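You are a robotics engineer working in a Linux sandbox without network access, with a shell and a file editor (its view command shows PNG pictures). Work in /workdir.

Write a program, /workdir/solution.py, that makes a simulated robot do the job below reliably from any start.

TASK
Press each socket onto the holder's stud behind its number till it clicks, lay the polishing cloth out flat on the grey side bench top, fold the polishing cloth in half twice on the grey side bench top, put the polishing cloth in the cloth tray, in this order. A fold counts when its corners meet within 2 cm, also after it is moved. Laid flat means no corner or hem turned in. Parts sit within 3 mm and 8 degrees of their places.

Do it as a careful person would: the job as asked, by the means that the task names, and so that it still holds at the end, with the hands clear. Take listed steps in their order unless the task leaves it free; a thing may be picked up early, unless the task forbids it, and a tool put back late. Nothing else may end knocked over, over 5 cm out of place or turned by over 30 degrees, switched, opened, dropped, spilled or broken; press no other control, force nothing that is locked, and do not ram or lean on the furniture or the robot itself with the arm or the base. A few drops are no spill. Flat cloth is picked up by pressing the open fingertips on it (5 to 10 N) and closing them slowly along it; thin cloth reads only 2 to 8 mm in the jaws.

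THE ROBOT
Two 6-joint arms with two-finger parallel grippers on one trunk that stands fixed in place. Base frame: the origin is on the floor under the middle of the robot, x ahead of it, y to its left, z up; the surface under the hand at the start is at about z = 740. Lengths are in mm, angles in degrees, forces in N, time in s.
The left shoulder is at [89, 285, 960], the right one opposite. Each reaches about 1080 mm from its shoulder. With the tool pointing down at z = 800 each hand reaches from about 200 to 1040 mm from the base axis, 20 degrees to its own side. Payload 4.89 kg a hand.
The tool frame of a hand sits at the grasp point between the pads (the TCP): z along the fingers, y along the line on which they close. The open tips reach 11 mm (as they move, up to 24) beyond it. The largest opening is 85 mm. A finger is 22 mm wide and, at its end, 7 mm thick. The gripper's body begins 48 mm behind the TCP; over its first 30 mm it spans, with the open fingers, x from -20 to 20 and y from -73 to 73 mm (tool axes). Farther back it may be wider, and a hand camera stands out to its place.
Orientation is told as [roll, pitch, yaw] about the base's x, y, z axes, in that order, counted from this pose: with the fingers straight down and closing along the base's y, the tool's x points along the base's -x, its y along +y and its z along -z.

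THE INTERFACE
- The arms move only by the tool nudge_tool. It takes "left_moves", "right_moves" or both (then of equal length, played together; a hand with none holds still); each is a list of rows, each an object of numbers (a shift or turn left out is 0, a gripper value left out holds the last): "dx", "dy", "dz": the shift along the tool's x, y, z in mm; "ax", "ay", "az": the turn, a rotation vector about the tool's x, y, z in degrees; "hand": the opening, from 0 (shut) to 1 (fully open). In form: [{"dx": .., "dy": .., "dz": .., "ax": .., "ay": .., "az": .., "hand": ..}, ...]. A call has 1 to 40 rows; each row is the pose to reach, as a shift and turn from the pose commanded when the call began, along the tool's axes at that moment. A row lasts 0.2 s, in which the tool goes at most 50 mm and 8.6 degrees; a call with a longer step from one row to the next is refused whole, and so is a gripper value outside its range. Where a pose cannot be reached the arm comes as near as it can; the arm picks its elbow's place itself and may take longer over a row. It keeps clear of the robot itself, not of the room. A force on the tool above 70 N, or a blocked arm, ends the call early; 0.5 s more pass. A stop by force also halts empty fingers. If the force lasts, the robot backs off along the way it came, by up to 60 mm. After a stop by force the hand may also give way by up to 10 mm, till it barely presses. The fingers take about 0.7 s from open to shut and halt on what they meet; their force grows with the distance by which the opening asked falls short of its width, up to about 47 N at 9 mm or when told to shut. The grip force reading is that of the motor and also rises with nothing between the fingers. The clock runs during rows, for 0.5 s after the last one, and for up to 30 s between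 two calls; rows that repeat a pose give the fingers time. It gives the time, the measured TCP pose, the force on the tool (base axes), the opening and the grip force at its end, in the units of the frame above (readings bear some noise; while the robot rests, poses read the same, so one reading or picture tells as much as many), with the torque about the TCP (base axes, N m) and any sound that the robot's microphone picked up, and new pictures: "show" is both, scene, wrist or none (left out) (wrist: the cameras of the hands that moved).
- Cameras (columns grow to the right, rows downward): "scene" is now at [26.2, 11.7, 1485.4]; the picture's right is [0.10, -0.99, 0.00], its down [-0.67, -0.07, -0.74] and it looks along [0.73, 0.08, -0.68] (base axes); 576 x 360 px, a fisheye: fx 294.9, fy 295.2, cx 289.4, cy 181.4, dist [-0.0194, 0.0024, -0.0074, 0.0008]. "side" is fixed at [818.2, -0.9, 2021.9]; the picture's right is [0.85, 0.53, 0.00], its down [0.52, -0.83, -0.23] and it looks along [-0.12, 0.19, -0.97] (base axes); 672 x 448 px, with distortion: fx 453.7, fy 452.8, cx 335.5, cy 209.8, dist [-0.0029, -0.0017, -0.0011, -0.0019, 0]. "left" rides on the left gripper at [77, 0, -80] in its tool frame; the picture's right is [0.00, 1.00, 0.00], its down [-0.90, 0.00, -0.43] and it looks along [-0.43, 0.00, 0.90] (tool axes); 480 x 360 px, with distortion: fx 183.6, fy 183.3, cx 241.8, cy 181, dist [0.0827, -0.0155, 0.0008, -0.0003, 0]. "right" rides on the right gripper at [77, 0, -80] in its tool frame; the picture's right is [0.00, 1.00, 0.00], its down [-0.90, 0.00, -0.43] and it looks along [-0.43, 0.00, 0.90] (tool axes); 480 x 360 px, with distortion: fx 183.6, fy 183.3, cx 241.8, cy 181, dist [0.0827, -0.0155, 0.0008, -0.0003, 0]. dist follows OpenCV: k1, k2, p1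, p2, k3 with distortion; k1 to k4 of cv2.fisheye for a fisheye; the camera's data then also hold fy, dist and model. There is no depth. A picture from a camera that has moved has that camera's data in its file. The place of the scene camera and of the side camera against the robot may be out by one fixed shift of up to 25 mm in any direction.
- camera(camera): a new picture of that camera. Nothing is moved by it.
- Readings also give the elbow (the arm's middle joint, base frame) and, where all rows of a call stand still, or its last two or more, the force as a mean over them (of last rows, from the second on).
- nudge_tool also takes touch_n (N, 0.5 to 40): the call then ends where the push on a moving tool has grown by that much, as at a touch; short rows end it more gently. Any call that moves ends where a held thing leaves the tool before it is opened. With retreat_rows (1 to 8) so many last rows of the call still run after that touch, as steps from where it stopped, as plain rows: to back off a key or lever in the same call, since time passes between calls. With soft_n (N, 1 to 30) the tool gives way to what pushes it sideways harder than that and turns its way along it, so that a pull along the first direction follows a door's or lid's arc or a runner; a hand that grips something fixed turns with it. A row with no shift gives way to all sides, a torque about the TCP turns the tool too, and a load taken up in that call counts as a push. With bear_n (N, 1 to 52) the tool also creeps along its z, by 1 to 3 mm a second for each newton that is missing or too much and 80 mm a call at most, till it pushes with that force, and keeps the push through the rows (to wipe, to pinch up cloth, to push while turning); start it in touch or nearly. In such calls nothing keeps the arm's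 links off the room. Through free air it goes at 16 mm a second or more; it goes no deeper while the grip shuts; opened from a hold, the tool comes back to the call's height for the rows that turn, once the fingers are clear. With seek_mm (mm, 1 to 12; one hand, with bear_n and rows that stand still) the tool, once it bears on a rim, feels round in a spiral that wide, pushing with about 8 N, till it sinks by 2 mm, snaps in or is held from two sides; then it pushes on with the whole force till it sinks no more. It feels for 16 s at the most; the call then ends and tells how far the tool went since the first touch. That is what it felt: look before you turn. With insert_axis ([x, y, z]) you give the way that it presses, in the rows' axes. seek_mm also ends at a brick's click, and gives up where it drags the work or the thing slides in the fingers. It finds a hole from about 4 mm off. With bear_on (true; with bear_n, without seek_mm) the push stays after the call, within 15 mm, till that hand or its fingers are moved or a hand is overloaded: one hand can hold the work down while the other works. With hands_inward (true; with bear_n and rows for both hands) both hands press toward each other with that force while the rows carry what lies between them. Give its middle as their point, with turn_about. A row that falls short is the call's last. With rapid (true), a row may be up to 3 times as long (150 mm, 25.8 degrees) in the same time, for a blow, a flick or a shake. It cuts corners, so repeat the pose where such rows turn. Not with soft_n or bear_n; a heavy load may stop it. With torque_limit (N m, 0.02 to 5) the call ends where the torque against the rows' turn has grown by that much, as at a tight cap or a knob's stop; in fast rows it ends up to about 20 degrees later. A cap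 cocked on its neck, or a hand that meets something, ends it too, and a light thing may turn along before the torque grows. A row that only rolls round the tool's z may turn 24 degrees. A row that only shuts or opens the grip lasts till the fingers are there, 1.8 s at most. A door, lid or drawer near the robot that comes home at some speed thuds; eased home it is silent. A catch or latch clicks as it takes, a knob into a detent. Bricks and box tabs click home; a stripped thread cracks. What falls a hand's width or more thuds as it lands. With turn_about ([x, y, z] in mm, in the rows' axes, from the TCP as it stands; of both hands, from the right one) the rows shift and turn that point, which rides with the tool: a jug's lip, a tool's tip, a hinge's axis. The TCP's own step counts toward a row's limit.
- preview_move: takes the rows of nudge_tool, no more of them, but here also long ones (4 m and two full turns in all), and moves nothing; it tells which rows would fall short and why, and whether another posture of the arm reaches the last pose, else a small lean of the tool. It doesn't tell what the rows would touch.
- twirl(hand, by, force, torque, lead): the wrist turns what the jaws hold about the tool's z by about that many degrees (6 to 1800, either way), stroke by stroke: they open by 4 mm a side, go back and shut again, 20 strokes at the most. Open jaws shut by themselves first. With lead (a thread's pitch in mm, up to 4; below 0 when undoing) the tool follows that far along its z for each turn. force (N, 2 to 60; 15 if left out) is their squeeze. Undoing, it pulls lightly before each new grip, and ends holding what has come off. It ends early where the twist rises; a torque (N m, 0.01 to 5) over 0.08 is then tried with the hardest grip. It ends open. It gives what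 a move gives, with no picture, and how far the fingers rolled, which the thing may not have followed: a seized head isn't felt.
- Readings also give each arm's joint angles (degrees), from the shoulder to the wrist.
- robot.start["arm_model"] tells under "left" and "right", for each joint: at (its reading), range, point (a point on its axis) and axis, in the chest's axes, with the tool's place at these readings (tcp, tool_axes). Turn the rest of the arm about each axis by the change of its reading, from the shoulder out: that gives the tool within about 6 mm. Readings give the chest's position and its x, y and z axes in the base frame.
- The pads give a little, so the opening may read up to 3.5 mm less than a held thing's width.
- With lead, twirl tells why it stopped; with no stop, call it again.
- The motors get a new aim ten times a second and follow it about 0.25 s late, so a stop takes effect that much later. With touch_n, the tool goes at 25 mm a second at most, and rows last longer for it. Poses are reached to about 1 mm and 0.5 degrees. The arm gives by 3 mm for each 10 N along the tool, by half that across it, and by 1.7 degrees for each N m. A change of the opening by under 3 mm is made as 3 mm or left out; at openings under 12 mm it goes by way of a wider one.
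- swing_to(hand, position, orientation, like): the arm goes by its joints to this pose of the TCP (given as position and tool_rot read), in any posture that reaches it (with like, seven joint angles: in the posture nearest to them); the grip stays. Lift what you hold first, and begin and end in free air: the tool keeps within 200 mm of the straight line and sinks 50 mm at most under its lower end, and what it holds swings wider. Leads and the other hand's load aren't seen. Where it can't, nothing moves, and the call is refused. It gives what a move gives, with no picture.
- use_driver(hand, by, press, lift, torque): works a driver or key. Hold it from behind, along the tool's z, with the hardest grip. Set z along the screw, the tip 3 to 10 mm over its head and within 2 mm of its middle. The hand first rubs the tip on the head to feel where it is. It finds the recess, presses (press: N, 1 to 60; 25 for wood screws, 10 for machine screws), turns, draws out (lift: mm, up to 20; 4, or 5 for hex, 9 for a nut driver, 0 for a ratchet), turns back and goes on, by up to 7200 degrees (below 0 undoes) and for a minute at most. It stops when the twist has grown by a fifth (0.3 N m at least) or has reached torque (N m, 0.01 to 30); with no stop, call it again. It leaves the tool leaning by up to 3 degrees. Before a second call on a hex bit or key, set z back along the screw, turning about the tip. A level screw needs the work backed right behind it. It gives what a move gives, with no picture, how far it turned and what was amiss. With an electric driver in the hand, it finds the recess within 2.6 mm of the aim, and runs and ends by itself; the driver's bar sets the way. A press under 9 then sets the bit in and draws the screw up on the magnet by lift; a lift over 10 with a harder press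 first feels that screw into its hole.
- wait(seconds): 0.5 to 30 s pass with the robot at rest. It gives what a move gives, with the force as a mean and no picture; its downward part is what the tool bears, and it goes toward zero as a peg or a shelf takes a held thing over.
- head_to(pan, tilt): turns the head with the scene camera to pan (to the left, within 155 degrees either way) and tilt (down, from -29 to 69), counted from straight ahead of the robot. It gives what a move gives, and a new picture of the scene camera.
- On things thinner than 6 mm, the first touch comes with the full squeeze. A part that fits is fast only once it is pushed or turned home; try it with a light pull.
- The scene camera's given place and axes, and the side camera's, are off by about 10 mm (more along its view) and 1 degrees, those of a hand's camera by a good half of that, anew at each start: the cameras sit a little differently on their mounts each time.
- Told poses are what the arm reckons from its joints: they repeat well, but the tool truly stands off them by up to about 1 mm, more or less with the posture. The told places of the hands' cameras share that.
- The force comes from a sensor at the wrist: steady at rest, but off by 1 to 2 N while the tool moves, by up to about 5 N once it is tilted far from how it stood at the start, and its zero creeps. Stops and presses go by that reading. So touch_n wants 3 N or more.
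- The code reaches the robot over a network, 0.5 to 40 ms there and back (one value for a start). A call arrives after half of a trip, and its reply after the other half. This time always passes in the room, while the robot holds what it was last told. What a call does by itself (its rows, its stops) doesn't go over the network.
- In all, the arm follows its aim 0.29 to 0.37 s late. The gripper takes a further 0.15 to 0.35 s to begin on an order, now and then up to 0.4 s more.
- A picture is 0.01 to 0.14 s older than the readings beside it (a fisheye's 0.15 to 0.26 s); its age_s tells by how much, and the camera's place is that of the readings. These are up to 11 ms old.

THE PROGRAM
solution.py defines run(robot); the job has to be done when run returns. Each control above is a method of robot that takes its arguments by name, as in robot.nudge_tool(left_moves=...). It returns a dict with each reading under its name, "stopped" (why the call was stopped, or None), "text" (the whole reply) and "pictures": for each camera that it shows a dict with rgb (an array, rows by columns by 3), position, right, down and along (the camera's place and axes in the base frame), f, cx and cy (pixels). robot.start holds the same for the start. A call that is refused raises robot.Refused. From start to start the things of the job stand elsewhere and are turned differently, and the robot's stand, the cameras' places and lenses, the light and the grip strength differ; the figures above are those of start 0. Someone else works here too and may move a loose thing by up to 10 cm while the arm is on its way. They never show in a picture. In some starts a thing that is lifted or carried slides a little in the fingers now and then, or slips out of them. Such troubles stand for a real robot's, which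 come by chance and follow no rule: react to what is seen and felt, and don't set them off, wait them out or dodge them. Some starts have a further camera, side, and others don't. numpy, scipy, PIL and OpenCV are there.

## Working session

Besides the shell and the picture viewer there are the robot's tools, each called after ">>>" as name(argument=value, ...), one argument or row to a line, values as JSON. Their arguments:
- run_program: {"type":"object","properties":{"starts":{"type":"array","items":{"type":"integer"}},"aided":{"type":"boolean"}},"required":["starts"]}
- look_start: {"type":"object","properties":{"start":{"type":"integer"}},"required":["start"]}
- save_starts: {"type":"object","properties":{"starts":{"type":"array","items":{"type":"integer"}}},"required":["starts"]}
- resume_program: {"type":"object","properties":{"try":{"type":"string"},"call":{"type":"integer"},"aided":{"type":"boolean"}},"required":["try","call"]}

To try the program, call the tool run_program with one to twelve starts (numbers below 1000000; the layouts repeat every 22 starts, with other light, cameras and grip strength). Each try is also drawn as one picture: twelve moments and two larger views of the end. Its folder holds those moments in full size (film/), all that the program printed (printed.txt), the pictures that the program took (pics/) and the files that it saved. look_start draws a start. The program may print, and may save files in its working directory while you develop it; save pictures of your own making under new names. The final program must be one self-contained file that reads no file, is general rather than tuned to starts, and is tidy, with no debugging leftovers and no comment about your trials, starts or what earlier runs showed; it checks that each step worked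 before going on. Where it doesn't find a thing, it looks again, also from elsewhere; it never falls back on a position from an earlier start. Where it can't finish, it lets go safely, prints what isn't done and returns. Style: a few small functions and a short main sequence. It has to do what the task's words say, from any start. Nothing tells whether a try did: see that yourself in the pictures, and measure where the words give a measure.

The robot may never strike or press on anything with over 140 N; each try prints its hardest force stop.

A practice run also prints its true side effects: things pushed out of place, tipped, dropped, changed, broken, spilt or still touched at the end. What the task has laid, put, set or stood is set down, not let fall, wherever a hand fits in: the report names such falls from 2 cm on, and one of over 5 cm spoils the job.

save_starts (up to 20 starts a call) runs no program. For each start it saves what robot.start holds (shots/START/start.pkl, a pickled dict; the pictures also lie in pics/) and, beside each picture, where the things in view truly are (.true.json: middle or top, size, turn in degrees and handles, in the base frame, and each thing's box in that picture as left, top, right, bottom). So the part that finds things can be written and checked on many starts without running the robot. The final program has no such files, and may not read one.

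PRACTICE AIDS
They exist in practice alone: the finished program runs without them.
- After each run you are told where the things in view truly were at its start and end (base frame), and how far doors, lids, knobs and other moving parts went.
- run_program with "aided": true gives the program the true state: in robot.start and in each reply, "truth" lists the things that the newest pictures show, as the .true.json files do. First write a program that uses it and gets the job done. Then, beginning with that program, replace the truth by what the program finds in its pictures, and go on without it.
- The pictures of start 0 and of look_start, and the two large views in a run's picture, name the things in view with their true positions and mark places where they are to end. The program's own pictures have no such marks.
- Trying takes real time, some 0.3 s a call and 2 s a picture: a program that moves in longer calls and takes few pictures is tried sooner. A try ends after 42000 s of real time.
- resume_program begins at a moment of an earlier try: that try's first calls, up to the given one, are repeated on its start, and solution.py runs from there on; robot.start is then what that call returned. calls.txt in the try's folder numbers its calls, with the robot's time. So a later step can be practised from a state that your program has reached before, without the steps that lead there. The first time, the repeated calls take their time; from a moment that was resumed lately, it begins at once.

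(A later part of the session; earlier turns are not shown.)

View /workdir/pics/a.png

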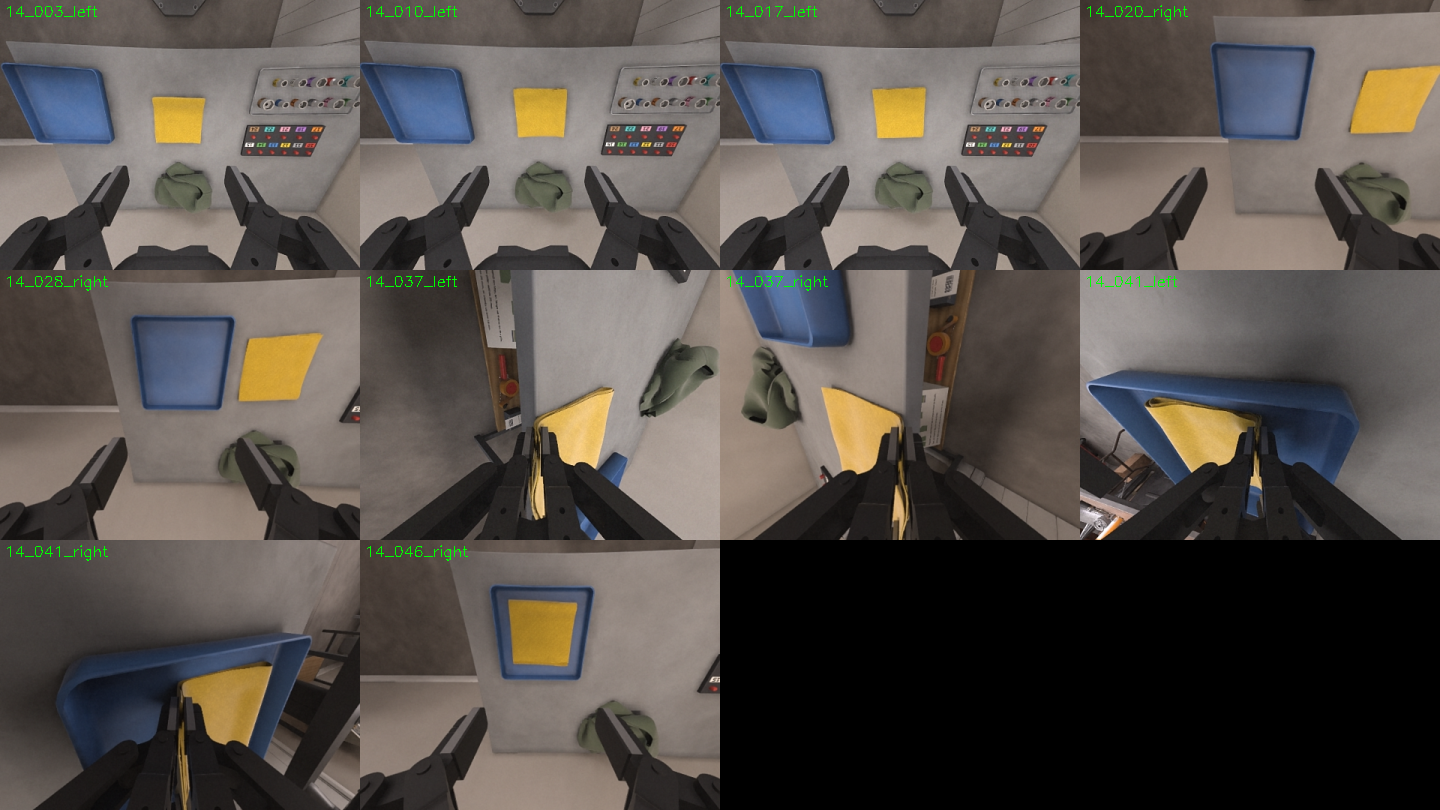

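```bash
cd /workdir && cat src/c_holder.py src/d_sockets.py src/e_fit.py
```

```text
# ---------------------------------------------------------------- the holder

# Middles of the number labels on the holder's plate; each stud stands straight behind its label.
LABELS = {**{number: (12.0, y) for number, y in zip((10, 11, 12, 13, 14, 15), np.linspace(105, -105, 6))},
          **{number: (-50.0, y) for number, y in zip((17, 19, 21, 22, 24), np.linspace(102, -102, 5))}}
STUD_BEHIND = 28.0
# Heights of the bench top, the pan's floor and the studs' tops, counted from the plate.
BENCH, PAN, STUD = -12.0, -8.0, 10.0
# The left hand closes along x and leans to the right, which keeps its forearm off the wall beside the bench.
LEANED = turn([1, 0, 0], 28) @ tool(-90)


def tint(rgb):
    """A colour without its brightness."""
    return rgb / (rgb.sum(-1, keepdims=True) + 1e-6)


def paint(samples):
    """The ground colour among samples of a patch with dark print on it."""
    samples = samples.reshape(-1, 3)
    samples = samples[np.isfinite(samples[:, 0])]
    if len(samples) == 0:
        return np.zeros(3)
    bright = samples.max(1)
    return np.median(samples[bright >= np.median(bright)], 0)


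def find_labels(view, z):
    """Label-sized bright patches as (middle, direction of the long side, colour)."""
    chart = Chart(view.place[:2], min(1.3 * (view.place[2] - z), 420), z, 0.6)
    rgb = view.sample(chart.points)
    bright = np.nan_to_num(rgb.max(-1), nan=255)
    ground = cv2.morphologyEx(cv2.GaussianBlur(bright, (0, 0), 2), cv2.MORPH_OPEN, np.ones((45, 45), np.uint8))
    labels = []
    for ratio in (1.45, 1.22):
        mask = cv2.morphologyEx((bright > ratio * ground + 8).astype(np.uint8), cv2.MORPH_CLOSE, np.ones((5, 5), np.uint8))
        for contour in cv2.findContours(mask, cv2.RETR_LIST, cv2.CHAIN_APPROX_NONE)[0]:
            hull = cv2.convexHull(contour)
            box = cv2.minAreaRect(hull)
            short, long = np.sort(box[1]) * chart.cell
            moments = cv2.moments(hull)
            if 15 < short < 23 and 27.5 < long < 37 and moments["m00"] > 0.86 * box[1][0] * box[1][1]:
                corners = chart.xy(cv2.boxPoints(box))
                middle = chart.xy(np.array([moments["m10"], moments["m01"]]) / moments["m00"])
                side = max(corners[1] - corners[0], corners[2] - corners[1], key=np.linalg.norm)
                if all(math.dist(middle, label[0]) > 8 for label in labels):
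                    labels.append((middle, bearing(side), paint(rgb[cv2.fillConvexPoly(np.zeros_like(mask), hull, 1) > 0])))
    return labels


class Holder:
    """Where the holder stands, and the colours of its labels."""

    def __init__(self, z):
        self.z = z
        self.pose = None
        self.colours = {}

    def place(self, local, pose=None):
        x, y, yaw = self.pose if pose is None else pose
        return np.array([x, y]) + local[0] * heading(yaw) + local[1] * heading(yaw + 90)

    def stud(self, number):
        return self.place(np.add(LABELS[number], (STUD_BEHIND, 0)))

    def covers(self, xy, margin=0.0):
        return np.all([abs((xy[..., :2] - self.pose[:2]) @ heading(self.pose[2] + angle)) < half + margin for angle, half in ((0, 62), (90, 126))], 0)

    def off_wall(self, spot):
        return np.minimum(spot, (np.inf, self.pose[1] + 140))

    def match(self, view, least):
        """Fits the holder to the labels in a picture. Gives {number: label}, empty if too few fit."""
        labels = find_labels(view, self.z)
        slack = 0.03 if self.colours else 0.12
        best = (0, None, {})
        for (first, second), (one, other) in itertools.product(itertools.combinations(labels, 2), itertools.permutations(LABELS, 2)):
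            span, local = second[0] - first[0], np.subtract(LABELS[other], LABELS[one])
            yaw, scale = wrap(bearing(span) - bearing(local)), math.hypot(*span) / math.hypot(*local)
            if abs(scale - 1) < slack and abs(wrap(first[1] - yaw - 90, 180)) < 8 and math.hypot(*local) > 45:
                pose = np.append((first[0] + second[0]) / 2 - self.place(np.add(LABELS[one], LABELS[other]) * scale / 2, (0, 0, yaw)), yaw)
                pairs = self._pair(labels, pose, scale)
                best = max(best, (sum(label[3] for label in pairs.values()), pose, pairs), key=lambda fit: fit[0])
        _, pose, pairs = best
        if len(pairs) < least:
            return {}
        def misses(pose):
            return np.concatenate([self.place(LABELS[number], pose) - label[0] for number, label in pairs.items()])
        self.pose = optimize.least_squares(misses, pose, loss="soft_l1", f_scale=0.4).x
        return pairs

    def _pair(self, labels, pose, scale):
        """The labels that lie where this pose has them, each with how well it does."""
        places = np.array([self.place(np.multiply(local, scale), pose) for local in LABELS.values()])
        off = np.linalg.norm(places[:, None] - [label[0] for label in labels], axis=-1)
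        return {number: (*labels[row.argmin()], 1 - (row.min() / 7) ** 2) for number, row in zip(LABELS, off) if row.min() < 5
                and (number not in self.colours or np.abs(tint(labels[row.argmin()][2]) - tint(self.colours[number])).max() < 0.06)}


def find_holder(arms, z):
    holder = Holder(z - BENCH)
    for height, spot in itertools.product((230, 300), ((770, 280), (770, 100), (900, 280), (620, 250), (770, -100))):
        pairs = holder.match(arms.look(at(spot, z + height), tool(), OPEN), 9)
        if pairs:
            return holder
    raise Trouble("the socket holder was not found")


def calibrate(arms, holder):
    """Finds how the left camera sits on its hand, from views of the labels; notes their colours."""
    views = []
    for x, y, height, axes in ((0, 0, 150, tool()), (0, 0, 140, tool(70)), (10, -70, 90, tool()), (0, -40, 140, tool(-70)),
                               (-60, -100, 80, LEANED), (40, -80, 70, LEANED), (-20, -40, 110, LEANED)):
        view = arms.look(at(holder.pose[:2] + (x, y), holder.z + height), axes, OPEN)
        pairs = holder.match(view, 6)
        views.append((view, {number: view.project(at(label[0], holder.z)[None])[0] for number, label in pairs.items()}, holder.pose, pairs))
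    views = [seen for seen in views if seen[1]]
    def misses(x):
        return np.concatenate([(view.remount(x[:6]).project(np.array([at(holder.place(LABELS[number], x[6:]), holder.z) for number in pixels]))
                                - list(pixels.values())).ravel() for view, pixels, _, _ in views])
    if len(views) < 5:
        return False
    fit = optimize.least_squares(misses, np.append(arms.mount, holder.pose))
    if fit.fun.std() > 1.0:
        return False
    arms.mount, holder.pose = fit.x[:6], fit.x[6:]
    holder.colours = {number: np.median([pairs[number][2] for *_, pairs in views if number in pairs], 0) for number in LABELS}
    holder.fit = fit
    return True


def feel_plate(arms, holder):
    """Touches a label with the shut fingers to learn the plate's height."""
    spot = holder.place(LABELS[21])
    axes = tool(wrap(holder.pose[2] + 90, 180))
    arms.move("left", at(spot, holder.z + 45), axes, 0, hold=3)
    if arms.move("left", at(spot, holder.z + 5), step=2, touch_n=4):
        raise Trouble("the holder's plate was not felt")
    holder.z = arms.pose("left")[0][2] - tip_reach(0) + 0.3 * arms.force("left")[2]
    arms.move("left", at(spot, holder.z + 80))


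# ---------------------------------------------------------------- seeing the sockets

TALL = 38.0
CIRCLE = np.array([at(heading(angle), 0) for angle in range(0, 360, 10)])


def top_radius(number):
    return 0.59 * number + 1.85


def foot_radius(number):
    return max(top_radius(number), 11.0)


def rim_contrast(view, tops, number):
    """How much brighter than its surround a rim of this socket's size is, about each of the given middles."""
    radii = top_radius(number) + np.array([-1.1, 1.3])
    wall, outside = np.moveaxis(view.sample(tops[:, None, None] + radii[:, None, None] * CIRCLE).min(-1), 1, 0)
    return np.clip(np.nan_to_num((wall - outside) / (wall + 10)), -0.2, 0.2).mean(-1)


def fit_rim(view, top, number, within=2.0):
    """Fits a circle to the edge of the socket's top near the given place. Gives its middle, and how much of it fits (0 to 1)."""
    tops = Chart(top, within, top[2], 0.8).points.reshape(-1, 3)
    top = tops[rim_contrast(view, tops, number).argmax()]
    radii = top_radius(number) + np.arange(-2.5, 2.6, 0.2)
    grey = np.nan_to_num(view.sample(top + radii[:, None, None] * CIRCLE).min(-1)) + 10
    fall = -ndimage.gaussian_filter1d(grey, 2, axis=0, order=1, mode="nearest")
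    edge = radii[fall.argmax(0)] - top_radius(number)
    sharp = fall.max(0) / grey.mean(0) > 0.012
    terms = np.column_stack([CIRCLE[:, :2], np.ones(len(CIRCLE))])
    circle = np.zeros(3)
    for spread in (1.0, 0.6, 0.4, 0.4):
        weights = sharp / (1 + ((edge - terms @ circle) / spread) ** 4) + 1e-3
        circle = np.linalg.lstsq(terms * weights[:, None], edge * weights, rcond=None)[0]
    return top + at(circle, 0), weights.mean() * (abs(circle[2]) < 0.7)


def band_colour(view, top, number):
    facing = bearing(view.place - top)
    return paint(view.sample(np.array([[at(top[:2] + heading(facing + angle) * foot_radius(number), top[2] - depth)
                                        for angle in range(-55, 56, 5)] for depth in range(24, 33)])))


def standing_socket(view, holder, number, floor):
    """The likeliest place of this socket, standing on that floor, as (score, top, None). From 1 on, it is there."""
    z = floor + TALL
    chart = Chart(view.place[:2], 1.1 * (view.place[2] - z), z, 0.7)
    grey = np.log(np.nan_to_num(view.sample(chart.points).min(-1)) + 20)
    radius = np.hypot(*np.mgrid[-30:31, -30:31]) * chart.cell
    wall, outside = (np.exp(-((radius - top_radius(number) - step) / 0.9) ** 2) for step in (-1.1, 1.3))
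    response = cv2.filter2D(grey, -1, wall / wall.sum() - outside / outside.sum())
    peaks = np.argwhere(response == ndimage.maximum_filter(response, 7))
    tops = chart.points[tuple(peaks[np.argsort(-response[tuple(peaks.T)])[:400]].T)]
    best = (0.0, None, None)
    for top in tops[np.argsort(-rim_contrast(view, tops, number))[:12]]:
        stain = np.abs(tint(band_colour(view, top, number)) - tint(holder.colours[number])).sum()
        if stain < 0.2 and holder.covers(top) == (floor == holder.z) and math.dist(top[:2], view.place[:2]) > 0.2 * (view.place[2] - z):
            top, share = fit_rim(view, top, number)
            best = max(best, ((share - stain) / 0.65, top, None), key=lambda seen: seen[0])
    return best


def hidden_by(view, points, tops):
    """Which of these level points the standing sockets, given as (number, top), hide."""
    hidden = np.zeros(points.shape[:2], bool)
    for (number, top), depth in itertools.product(tops, range(0, 39, 4)):
        scale = (view.place[2] - points[0, 0, 2]) / (view.place[2] - top[2] + depth)
        middle = view.place[:2] + (top - view.place)[:2] * scale
        hidden |= np.linalg.norm(points[..., :2] - middle, axis=-1) < foot_radius(number) * scale + 5
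    return hidden


def lying_socket(view, holder, number, tops, spread=0.8):
    """The likeliest place of this socket on its side as (score, middle, bearing of its open end). From 1 on, it is there."""
    r = foot_radius(number)
    chart = Chart(view.place[:2], spread * (view.place[2] - holder.z), holder.z + PAN + r, 1.0)
    rgb = view.sample(chart.points)
    bright = np.nan_to_num(rgb.max(-1))
    slopes = [cv2.Sobel(np.log(bright + 20), -1, dx, 1 - dx) for dx in (0, 1)]
    stain = np.nan_to_num(np.abs(tint(rgb) - tint(holder.colours[number])).sum(-1), nan=1)
    inked = (bright < 0.6 * cv2.morphologyEx(bright, cv2.MORPH_CLOSE, np.ones((7, 7), np.uint8))).astype(np.float32)
    alike = cv2.morphologyEx(np.exp(-(stain / 0.15) ** 2).astype(np.float32), cv2.MORPH_CLOSE, np.ones((5, 5), np.uint8))
    free = ~hidden_by(view, chart.points, tops) & (cv2.blur(bright, (25, 25)) > 0.6 * np.median(bright[bright > 0]))
    on_holder = holder.covers(chart.points, 12)
    scale = np.where(on_holder, 0.5, 0.62) * free
    grid = np.moveaxis(np.mgrid[-28:29, -28:29], 0, -1)
    best = (0.0, None, None)
    for angle in range(0, 360, 6):
        u, v = grid @ heading(angle), grid @ heading(angle + 90)
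        def mean(layer, zone):
            return cv2.filter2D(layer, -1, (zone / zone.sum()).astype(np.float32))
        lengthwise, crosswise = (np.minimum(np.abs(slopes[0] * c + slopes[1] * s), 1.0).astype(np.float32)
                                 for c, s in (heading(angle), heading(angle + 90)))
        width = np.where(u > 2, top_radius(number), r)
        band, body = (u > -15) & (u < -2) & (abs(v) < r - 1), (u > 3) & (u < 17) & (abs(v) < width - 1)
        around = (u > -22) & (u < 8) & (abs(v) < r + 6) & ((u < -17) | (u > 1) | (abs(v) > r + 1))
        flanks = np.minimum(*(mean(crosswise - lengthwise, (abs(u) < 17) & (abs(side * v - width) < 1.2)) for side in (1, -1)))
        ends = np.minimum(*(mean(lengthwise, (abs(u - end) < 2.2) & (abs(v) < width - 3)) for end in (-19, 19)))
        score = (mean(alike, band) - 0.7 * mean(alike, around) + flanks + ends + mean(crosswise - 2 * lengthwise, body)
                 + 3 * np.minimum(mean(inked, band), 0.1) - 3 * mean(inked, body)) * scale
        if score.max() > best[0]:
            best = (score.max(), chart.points[np.unravel_index(score.argmax(), score.shape)], angle)
    return best


def search(arms, holder, numbers, known, last=None):
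    """Looks for sockets where one was last and before the holder, then all round. Gives {number: (place, bearing if lying)}."""
    before = [holder.place(spot) for spot in ((-220, -170), (-120, -90), (-220, -10), (-120, 50))]
    around = [holder.place((x, y)) for x, side in ((-260, 1), (-130, -1), (0, 1), (120, -1)) for y in (-390, -260, -130, 0, 130)[::side]]
    near = [] if last is None else [last[:2] + (-45, -90), last[:2] + (45, -20)]
    found = {}
    def note(number, sightings):
        score, *where = max(sightings, key=lambda seen: seen[0])
        dev.log('SEEN',number,score*100,*where) if where[1] is not None or score<1 else 0
        if score >= 1:
            found[number] = where
    for spots in (near + before, around):
        if len(found) < len(numbers):
            views = [arms.look(at(holder.off_wall(spot), holder.z + 95), LEANED, 60) for spot in spots]
            for number in set(numbers) - set(found):
                note(number, (standing_socket(view, holder, number, holder.z + floor) for view in views for floor in (PAN, 0)))
            for number in set(numbers) - set(found):
                note(number, (lying_socket(view, holder, number, known + standing(found)) for view in views))
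    return found


def standing(loose):
    return [(number, place) for number, (place, lying) in loose.items() if lying is None]


# ---------------------------------------------------------------- handling the sockets

GRIP_YAWS = (0, 15, -15, 30, -30, 45, -45, 65, -65, 90)


def obstacles(holder, loose, fitted):
    """Sockets as (place, radius)."""
    return ([(place[:2], foot_radius(number) if lying is None else 22.0) for number, (place, lying) in loose.items()]
            + [(holder.stud(number), foot_radius(number)) for number in fitted])


def low_way(start, end, circles, leftmost):
    """Corners of a short way that keeps out of the circles; None if there is none."""
    nodes = [start, end] + [middle + heading(angle) * (radius + 4) for middle, radius in circles for angle in range(0, 360, 45)]
    nodes = np.array(nodes[:2] + [node for node in nodes[2:] if node[1] < leftmost])
    steps = nodes[None] - nodes[:, None]
    lengths = np.linalg.norm(steps, axis=-1) + 1e-3
    free = np.ones(lengths.shape, bool)
    for middle, radius in circles:
        share = np.clip(((middle - nodes[:, None]) * steps).sum(-1) / lengths ** 2, 0, 1)
        free &= np.linalg.norm(nodes[:, None] + share[..., None] * steps - middle, axis=-1) > radius
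    total, onward = csgraph.dijkstra((lengths + 5) * free, indices=1, return_predecessors=True)
    if total[0] > 3 * lengths[0, 1] + 200:
        return None
    way = [onward[0]]
    while way[-1] != 1:
        way.append(onward[way[-1]])
    return nodes[way]


def holds(arms, number):
    return abs(arms.gap("left") - 2 * foot_radius(number)) < 4


def carry(arms, holder, number, held, goal, axes, others, slid=0):
    """Takes the held socket to above goal, low between the others where there is room. held is its top in the hand's axes."""
    place, now = arms.aim["left"]
    start = (place + now @ held)[:2]
    circles = [(middle, radius + foot_radius(number) + 14) for middle, radius in others]
    studs = [(stud, foot_radius(number) + 6) for stud in map(holder.stud, LABELS) if min(math.dist(stud, start), math.dist(stud, goal)) > 26]
    way = low_way(start, goal, circles + studs, holder.pose[1] + 150)
    low = holder.z + STUD + 7 + TALL + slid
    z = low if way is not None else low + 31
    tops = [at(corner, z) for corner in ([goal] if way is None else way)] + [at(goal, low)] * (way is None)
    legs = [{"left": (at(start, z) - now @ held, None, None)}] + [{"left": (top - axes @ held, axes, None)} for top in tops]
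    return arms.go(legs, step=24, hold=1) and holds(arms, number)


def let_go(arms, number):
    for _ in range(3):
        if arms.gap("left") < 2 or arms.move("left", gap=2 * foot_radius(number) + 11):
            break
    arms.move("left", arms.aim["left"][0] + 65 * UP, step=25)


def set_down(arms, number, depth=45):
    arms.move("left", arms.aim["left"][0] - depth * UP, step=2.5, touch_n=4)
    let_go(arms, number)


def grip_at(arms, number, place, axes, spare=12):
    """Comes down to this pose and closes on the socket. If it is not there, lets go and goes up again."""
    arms.move("left", place + 36 * UP, axes, 2 * foot_radius(number) + spare, step=25, hold=1)
    if arms.move("left", place, step=5, touch_n=6) or arms.pose("left")[0][2] < place[2] + 7:
        arms.move("left", gap=0)
    if holds(arms, number):
        return True
    let_go(arms, number)
    return False


def top_in_hand(arms, number, held):
    """Sees the held socket's top near where it is expected. Gives it in the hand's axes, and the picture."""
    view = View(arms.robot.camera(camera="left")["pictures"]["left"], arms.mount)
    place, axes = arms.pose("left")
    return axes.T @ (fit_rim(view, place + axes @ held, number, 5)[0] - place), view


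def take(arms, holder, number, top, loose, fitted):
    """Grips a standing socket, and notes where its neighbours are by now. Gives its top in the hand's axes, or None."""
    def room(yaw):
        fingers = [top[:2] + side * heading(yaw) * (foot_radius(number) + 9) + heading(yaw + 90) * along for side in (1, -1) for along in (-15, -4, 7)]
        return min([12] + [math.dist(finger, middle) - radius for finger in fingers for middle, radius in obstacles(holder, loose, fitted)])
    yaw = max(GRIP_YAWS, key=room)
    axes = turn(UP, yaw) @ LEANED
    offset = -13 * UP - 11.5 * axes[:, 2]
    views = [arms.look(top + offset + (shift, 0, 59), axes, 2 * foot_radius(number) + 12) for shift in (-70, 0)]
    for other, _ in standing(loose):
        score, *where = max((standing_socket(view, holder, other, holder.z + PAN) for view in views), key=lambda seen: seen[0])
        if score >= 1.2 and math.dist(where[0][:2], loose[other][0][:2]) > 5:
            loose[other] = where
    pairs = [[fit_rim(view, at(top, holder.z + floor + TALL), number, 8) for view in views] for floor in ((0,) if holder.covers(top) else (BENCH, PAN))]
    (first, one), (second, other) = min(pairs, key=lambda pair: math.dist(pair[0][0], pair[1][0]))
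    dev.log('TAKE',first,second,one*100,other*100,yaw)
    if min(one, other) < 0.45 or math.dist(first, second) > 4 or room(yaw) < min(4, max(map(room, GRIP_YAWS))):
        return None
    top = (first + second) / 2
    if not grip_at(arms, number, at(top, max(top[2] - 3, holder.z + PAN + TALL)) + offset, axes):
        return None
    place, axes = arms.pose("left")
    return top_in_hand(arms, number, axes.T @ (top - place))[0]


def press_top(arms, holder, number, spot):
    """Presses a socket that has started on its stud with the fingertips' lower edge. True if it clicks, or sits home already."""
    axes = turn(UP, holder.pose[2]) @ LEANED
    gap = max(1.1 * number - 6, 4)
    home = at(spot, holder.z + TALL) - tip_reach(gap) * axes[:, 2] + 11 * axes[:, 0]
    arms.move("left", home + 50 * UP, axes, gap, hold=2)
    arms.move("left", home + 22 * UP)
    arms.move("left", home - 25 * UP, step=4.5, touch_n=40)
    clicked, height = arms.heard("snap"), arms.pose("left")[0][2] - home[2]
    dev.log('TOP40',clicked,height)
    if not clicked and 1.6 < height < 7:
        arms.move("left", home + (height - 26) * UP, step=3, hold=2)
        clicked = arms.heard("snap")
        dev.log('TOP60',clicked,height,arms.force('left'))
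    arms.move("left", home + 55 * UP)
    return clicked or abs(height) < 1.6


def feel_for_stud(arms):
    """Lowers the held socket and feels round with it. True if it has started on a stud."""
    arms.move("left", arms.aim["left"][0] - 20 * UP, step=2, touch_n=4)
    z=arms.pose("left")[0]
    arms.move("left", hold=2, bear_n=15, seek_mm=4, insert_axis=(arms.aim["left"][1].T @ -UP).tolist())
    dev.log('PROBE',arms.pose("left")[0]-z,arms.heard('it sank'))
    return arms.heard("it sank") or arms.heard("snap")


def press_on(arms, holder, number, held):
    """Lets go of a socket that has started on its stud and presses it home; if it jams, eases it and presses again."""
    for tries_left in (2, 1, 0):
        place, axes = arms.pose("left")
        clicked = arms.heard("snap")
        let_go(arms, number)
        if clicked or press_top(arms, holder, number, place + axes @ held):
            return True
        if not tries_left or not grip_at(arms, number, place, axes):
            return False
        feel_for_stud(arms)


def fit(arms, holder, number, top, loose, fitted):
    """Takes a standing socket to its stud and presses it on. True if it clicked."""
    if math.dist(top[:2], holder.stud(number)) < 3:
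        return press_top(arms, holder, number, top)
    held = take(arms, holder, number, top, loose, fitted)
    if held is None:
        return False
    others = obstacles(holder, loose, fitted)
    grip = arms.aim["left"][1]
    lookout = holder.place((-81, min(LABELS[number][1], 10)))
    if carry(arms, holder, number, held, lookout, turn(UP, holder.pose[2]) @ LEANED, others):
        seen, view = top_in_hand(arms, number, held)
        ok=holder.match(view, 3)
        dev.log('HELD',seen-held,len(ok))
        if (math.dist(seen, held) < 1.5 and carry(arms, holder, number, seen, holder.stud(number), turn(UP, holder.pose[2]) @ LEANED, others)
                and feel_for_stud(arms)):
            return press_on(arms, holder, number, seen)
    dev.log('BACK',arms.gap('left'))
    if arms.gap("left") > 8:
        carry(arms, holder, number, held, top[:2], grip, others, slid=0 if holds(arms, number) else 18)
        set_down(arms, number, 65)
    else:
        let_go(arms, number)
    return False


def grip_lying(arms, number, middle, axes):
    """Closes the hand across a lying socket, the fingertips just above what it lies on."""
    lowest = 11 * abs(axes[2, 0]) + (foot_radius(number) + 17) * abs(axes[2, 1])
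    place = middle - axes[:, 2] * (tip_reach(30) - (foot_radius(number) - 2 - lowest) / -axes[2, 2])
    arms.go([{"left": (place + 110 * UP, tool(), None)}, {"left": (None, axes, None)}])
    return grip_at(arms, number, place, axes, 20)


def swing_socket(arms, number, middle, goal, spin, height):
    """Lifts the gripped socket's middle to that height, turns it by spin on the way to above goal, and sets it down."""
    place, axes = arms.aim["left"]
    legs = []
    for share in np.linspace(0, 1, 7):
        part = Rotation.from_rotvec(share * Rotation.from_matrix(spin).as_rotvec()).as_matrix()
        legs.append({"left": (at(middle[:2] + share * (goal - middle[:2]), height) + part @ (place - middle), part @ axes, None)})
    arms.go(legs, step=20)
    if holds(arms, number):
        set_down(arms, number, height - middle[2] + 15)
    else:
        let_go(arms, number)


def right_up(arms, holder, number, middle, spot, known):
    """Lays a lying socket at the free spot with its open end to the robot; if it lies so and there is room, stands it up.

    False if no socket lies there."""
    view = arms.look(at(holder.off_wall(middle[:2] + (0, -45)), holder.z + 60), LEANED, OPEN)
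    score, seen, open_end = lying_socket(view, holder, number, known, 0.5)
    dev.log('LYING',number,score*100,seen,open_end)
    if score < 0.9 or math.dist(seen, middle) > 25:
        return False
    middle = seen + UP * -PAN * holder.covers(seen)
    crowded = any(not holder.covers(top) and math.dist(top[:2], spot) < 130 for _, top in known)
    yaw = wrap(open_end - 180)
    if not crowded and abs(yaw) < 30 and math.dist(middle[:2], spot) < 40:
        if grip_lying(arms, number, middle + 4 * at(heading(yaw), 0), tool(yaw, -35)):
            spin = turn(UP, -90 - yaw) @ turn(at(heading(yaw + 90), 0), 90)
            swing_socket(arms, number, middle, spot + (0, 40), spin, holder.z + 32)
        return True
    grip, spin = (yaw, -yaw) if abs(yaw) < 135 else (wrap(yaw + 180), -math.copysign(90, yaw))
    lean = 0 if middle[1] < holder.pose[1] + 40 else 12 + 16 * abs(heading(open_end)[1])
    if grip_lying(arms, number, middle + 4 * at(heading(yaw), 0), turn([1, 0, 0], lean) @ tool(grip)):
        swing_socket(arms, number, middle, spot, turn(UP, spin), holder.z + (62 if crowded or holder.covers(middle) else 36))
    return True


def fit_sockets(arms, holder):
    """Gives the numbers of the sockets that could not be fitted."""
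    fitted, tries, blanks = [], dict.fromkeys(LABELS, 0), []
    def known():
        return [(number, at(holder.stud(number), holder.z + TALL)) for number in fitted] + blanks
    def wanted():
        return [number for number in LABELS if number not in fitted and tries[number] < 9]
    def urgency(number):
        place, lying = loose[number]
        return lying is None or holder.covers(place, 35), holder.covers(place, 35), -tries[number] // 3, LABELS[number][0], round(place[0] / 50)
    loose = search(arms, holder, wanted(), known())
    if not loose:
        return list(LABELS)
    homes = {number: place[:2] for number, (place, _) in loose.items()}
    clearing = np.mean(list(homes.values()), 0) - (0, 40)
    while loose:
        number = max(loose, key=urgency)
        tries[number] += 1
        place, lying = loose.pop(number)
        dev.log('NEXT',number,place,lying)
        if lying is None and fit(arms, holder, number, place, loose, fitted):
            fitted.append(number)
            if loose:
                continue
        elif lying is not None:
            spot = homes.get(number, clearing) if standing(loose) else clearing
            if not right_up(arms, holder, number, place, spot, known() + standing(loose)):
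                blanks.append((number, place + 15 * UP))
        loose = search(arms, holder, wanted(), known(), arms.pose("left")[0])
    return [number for number in LABELS if number not in fitted]
```

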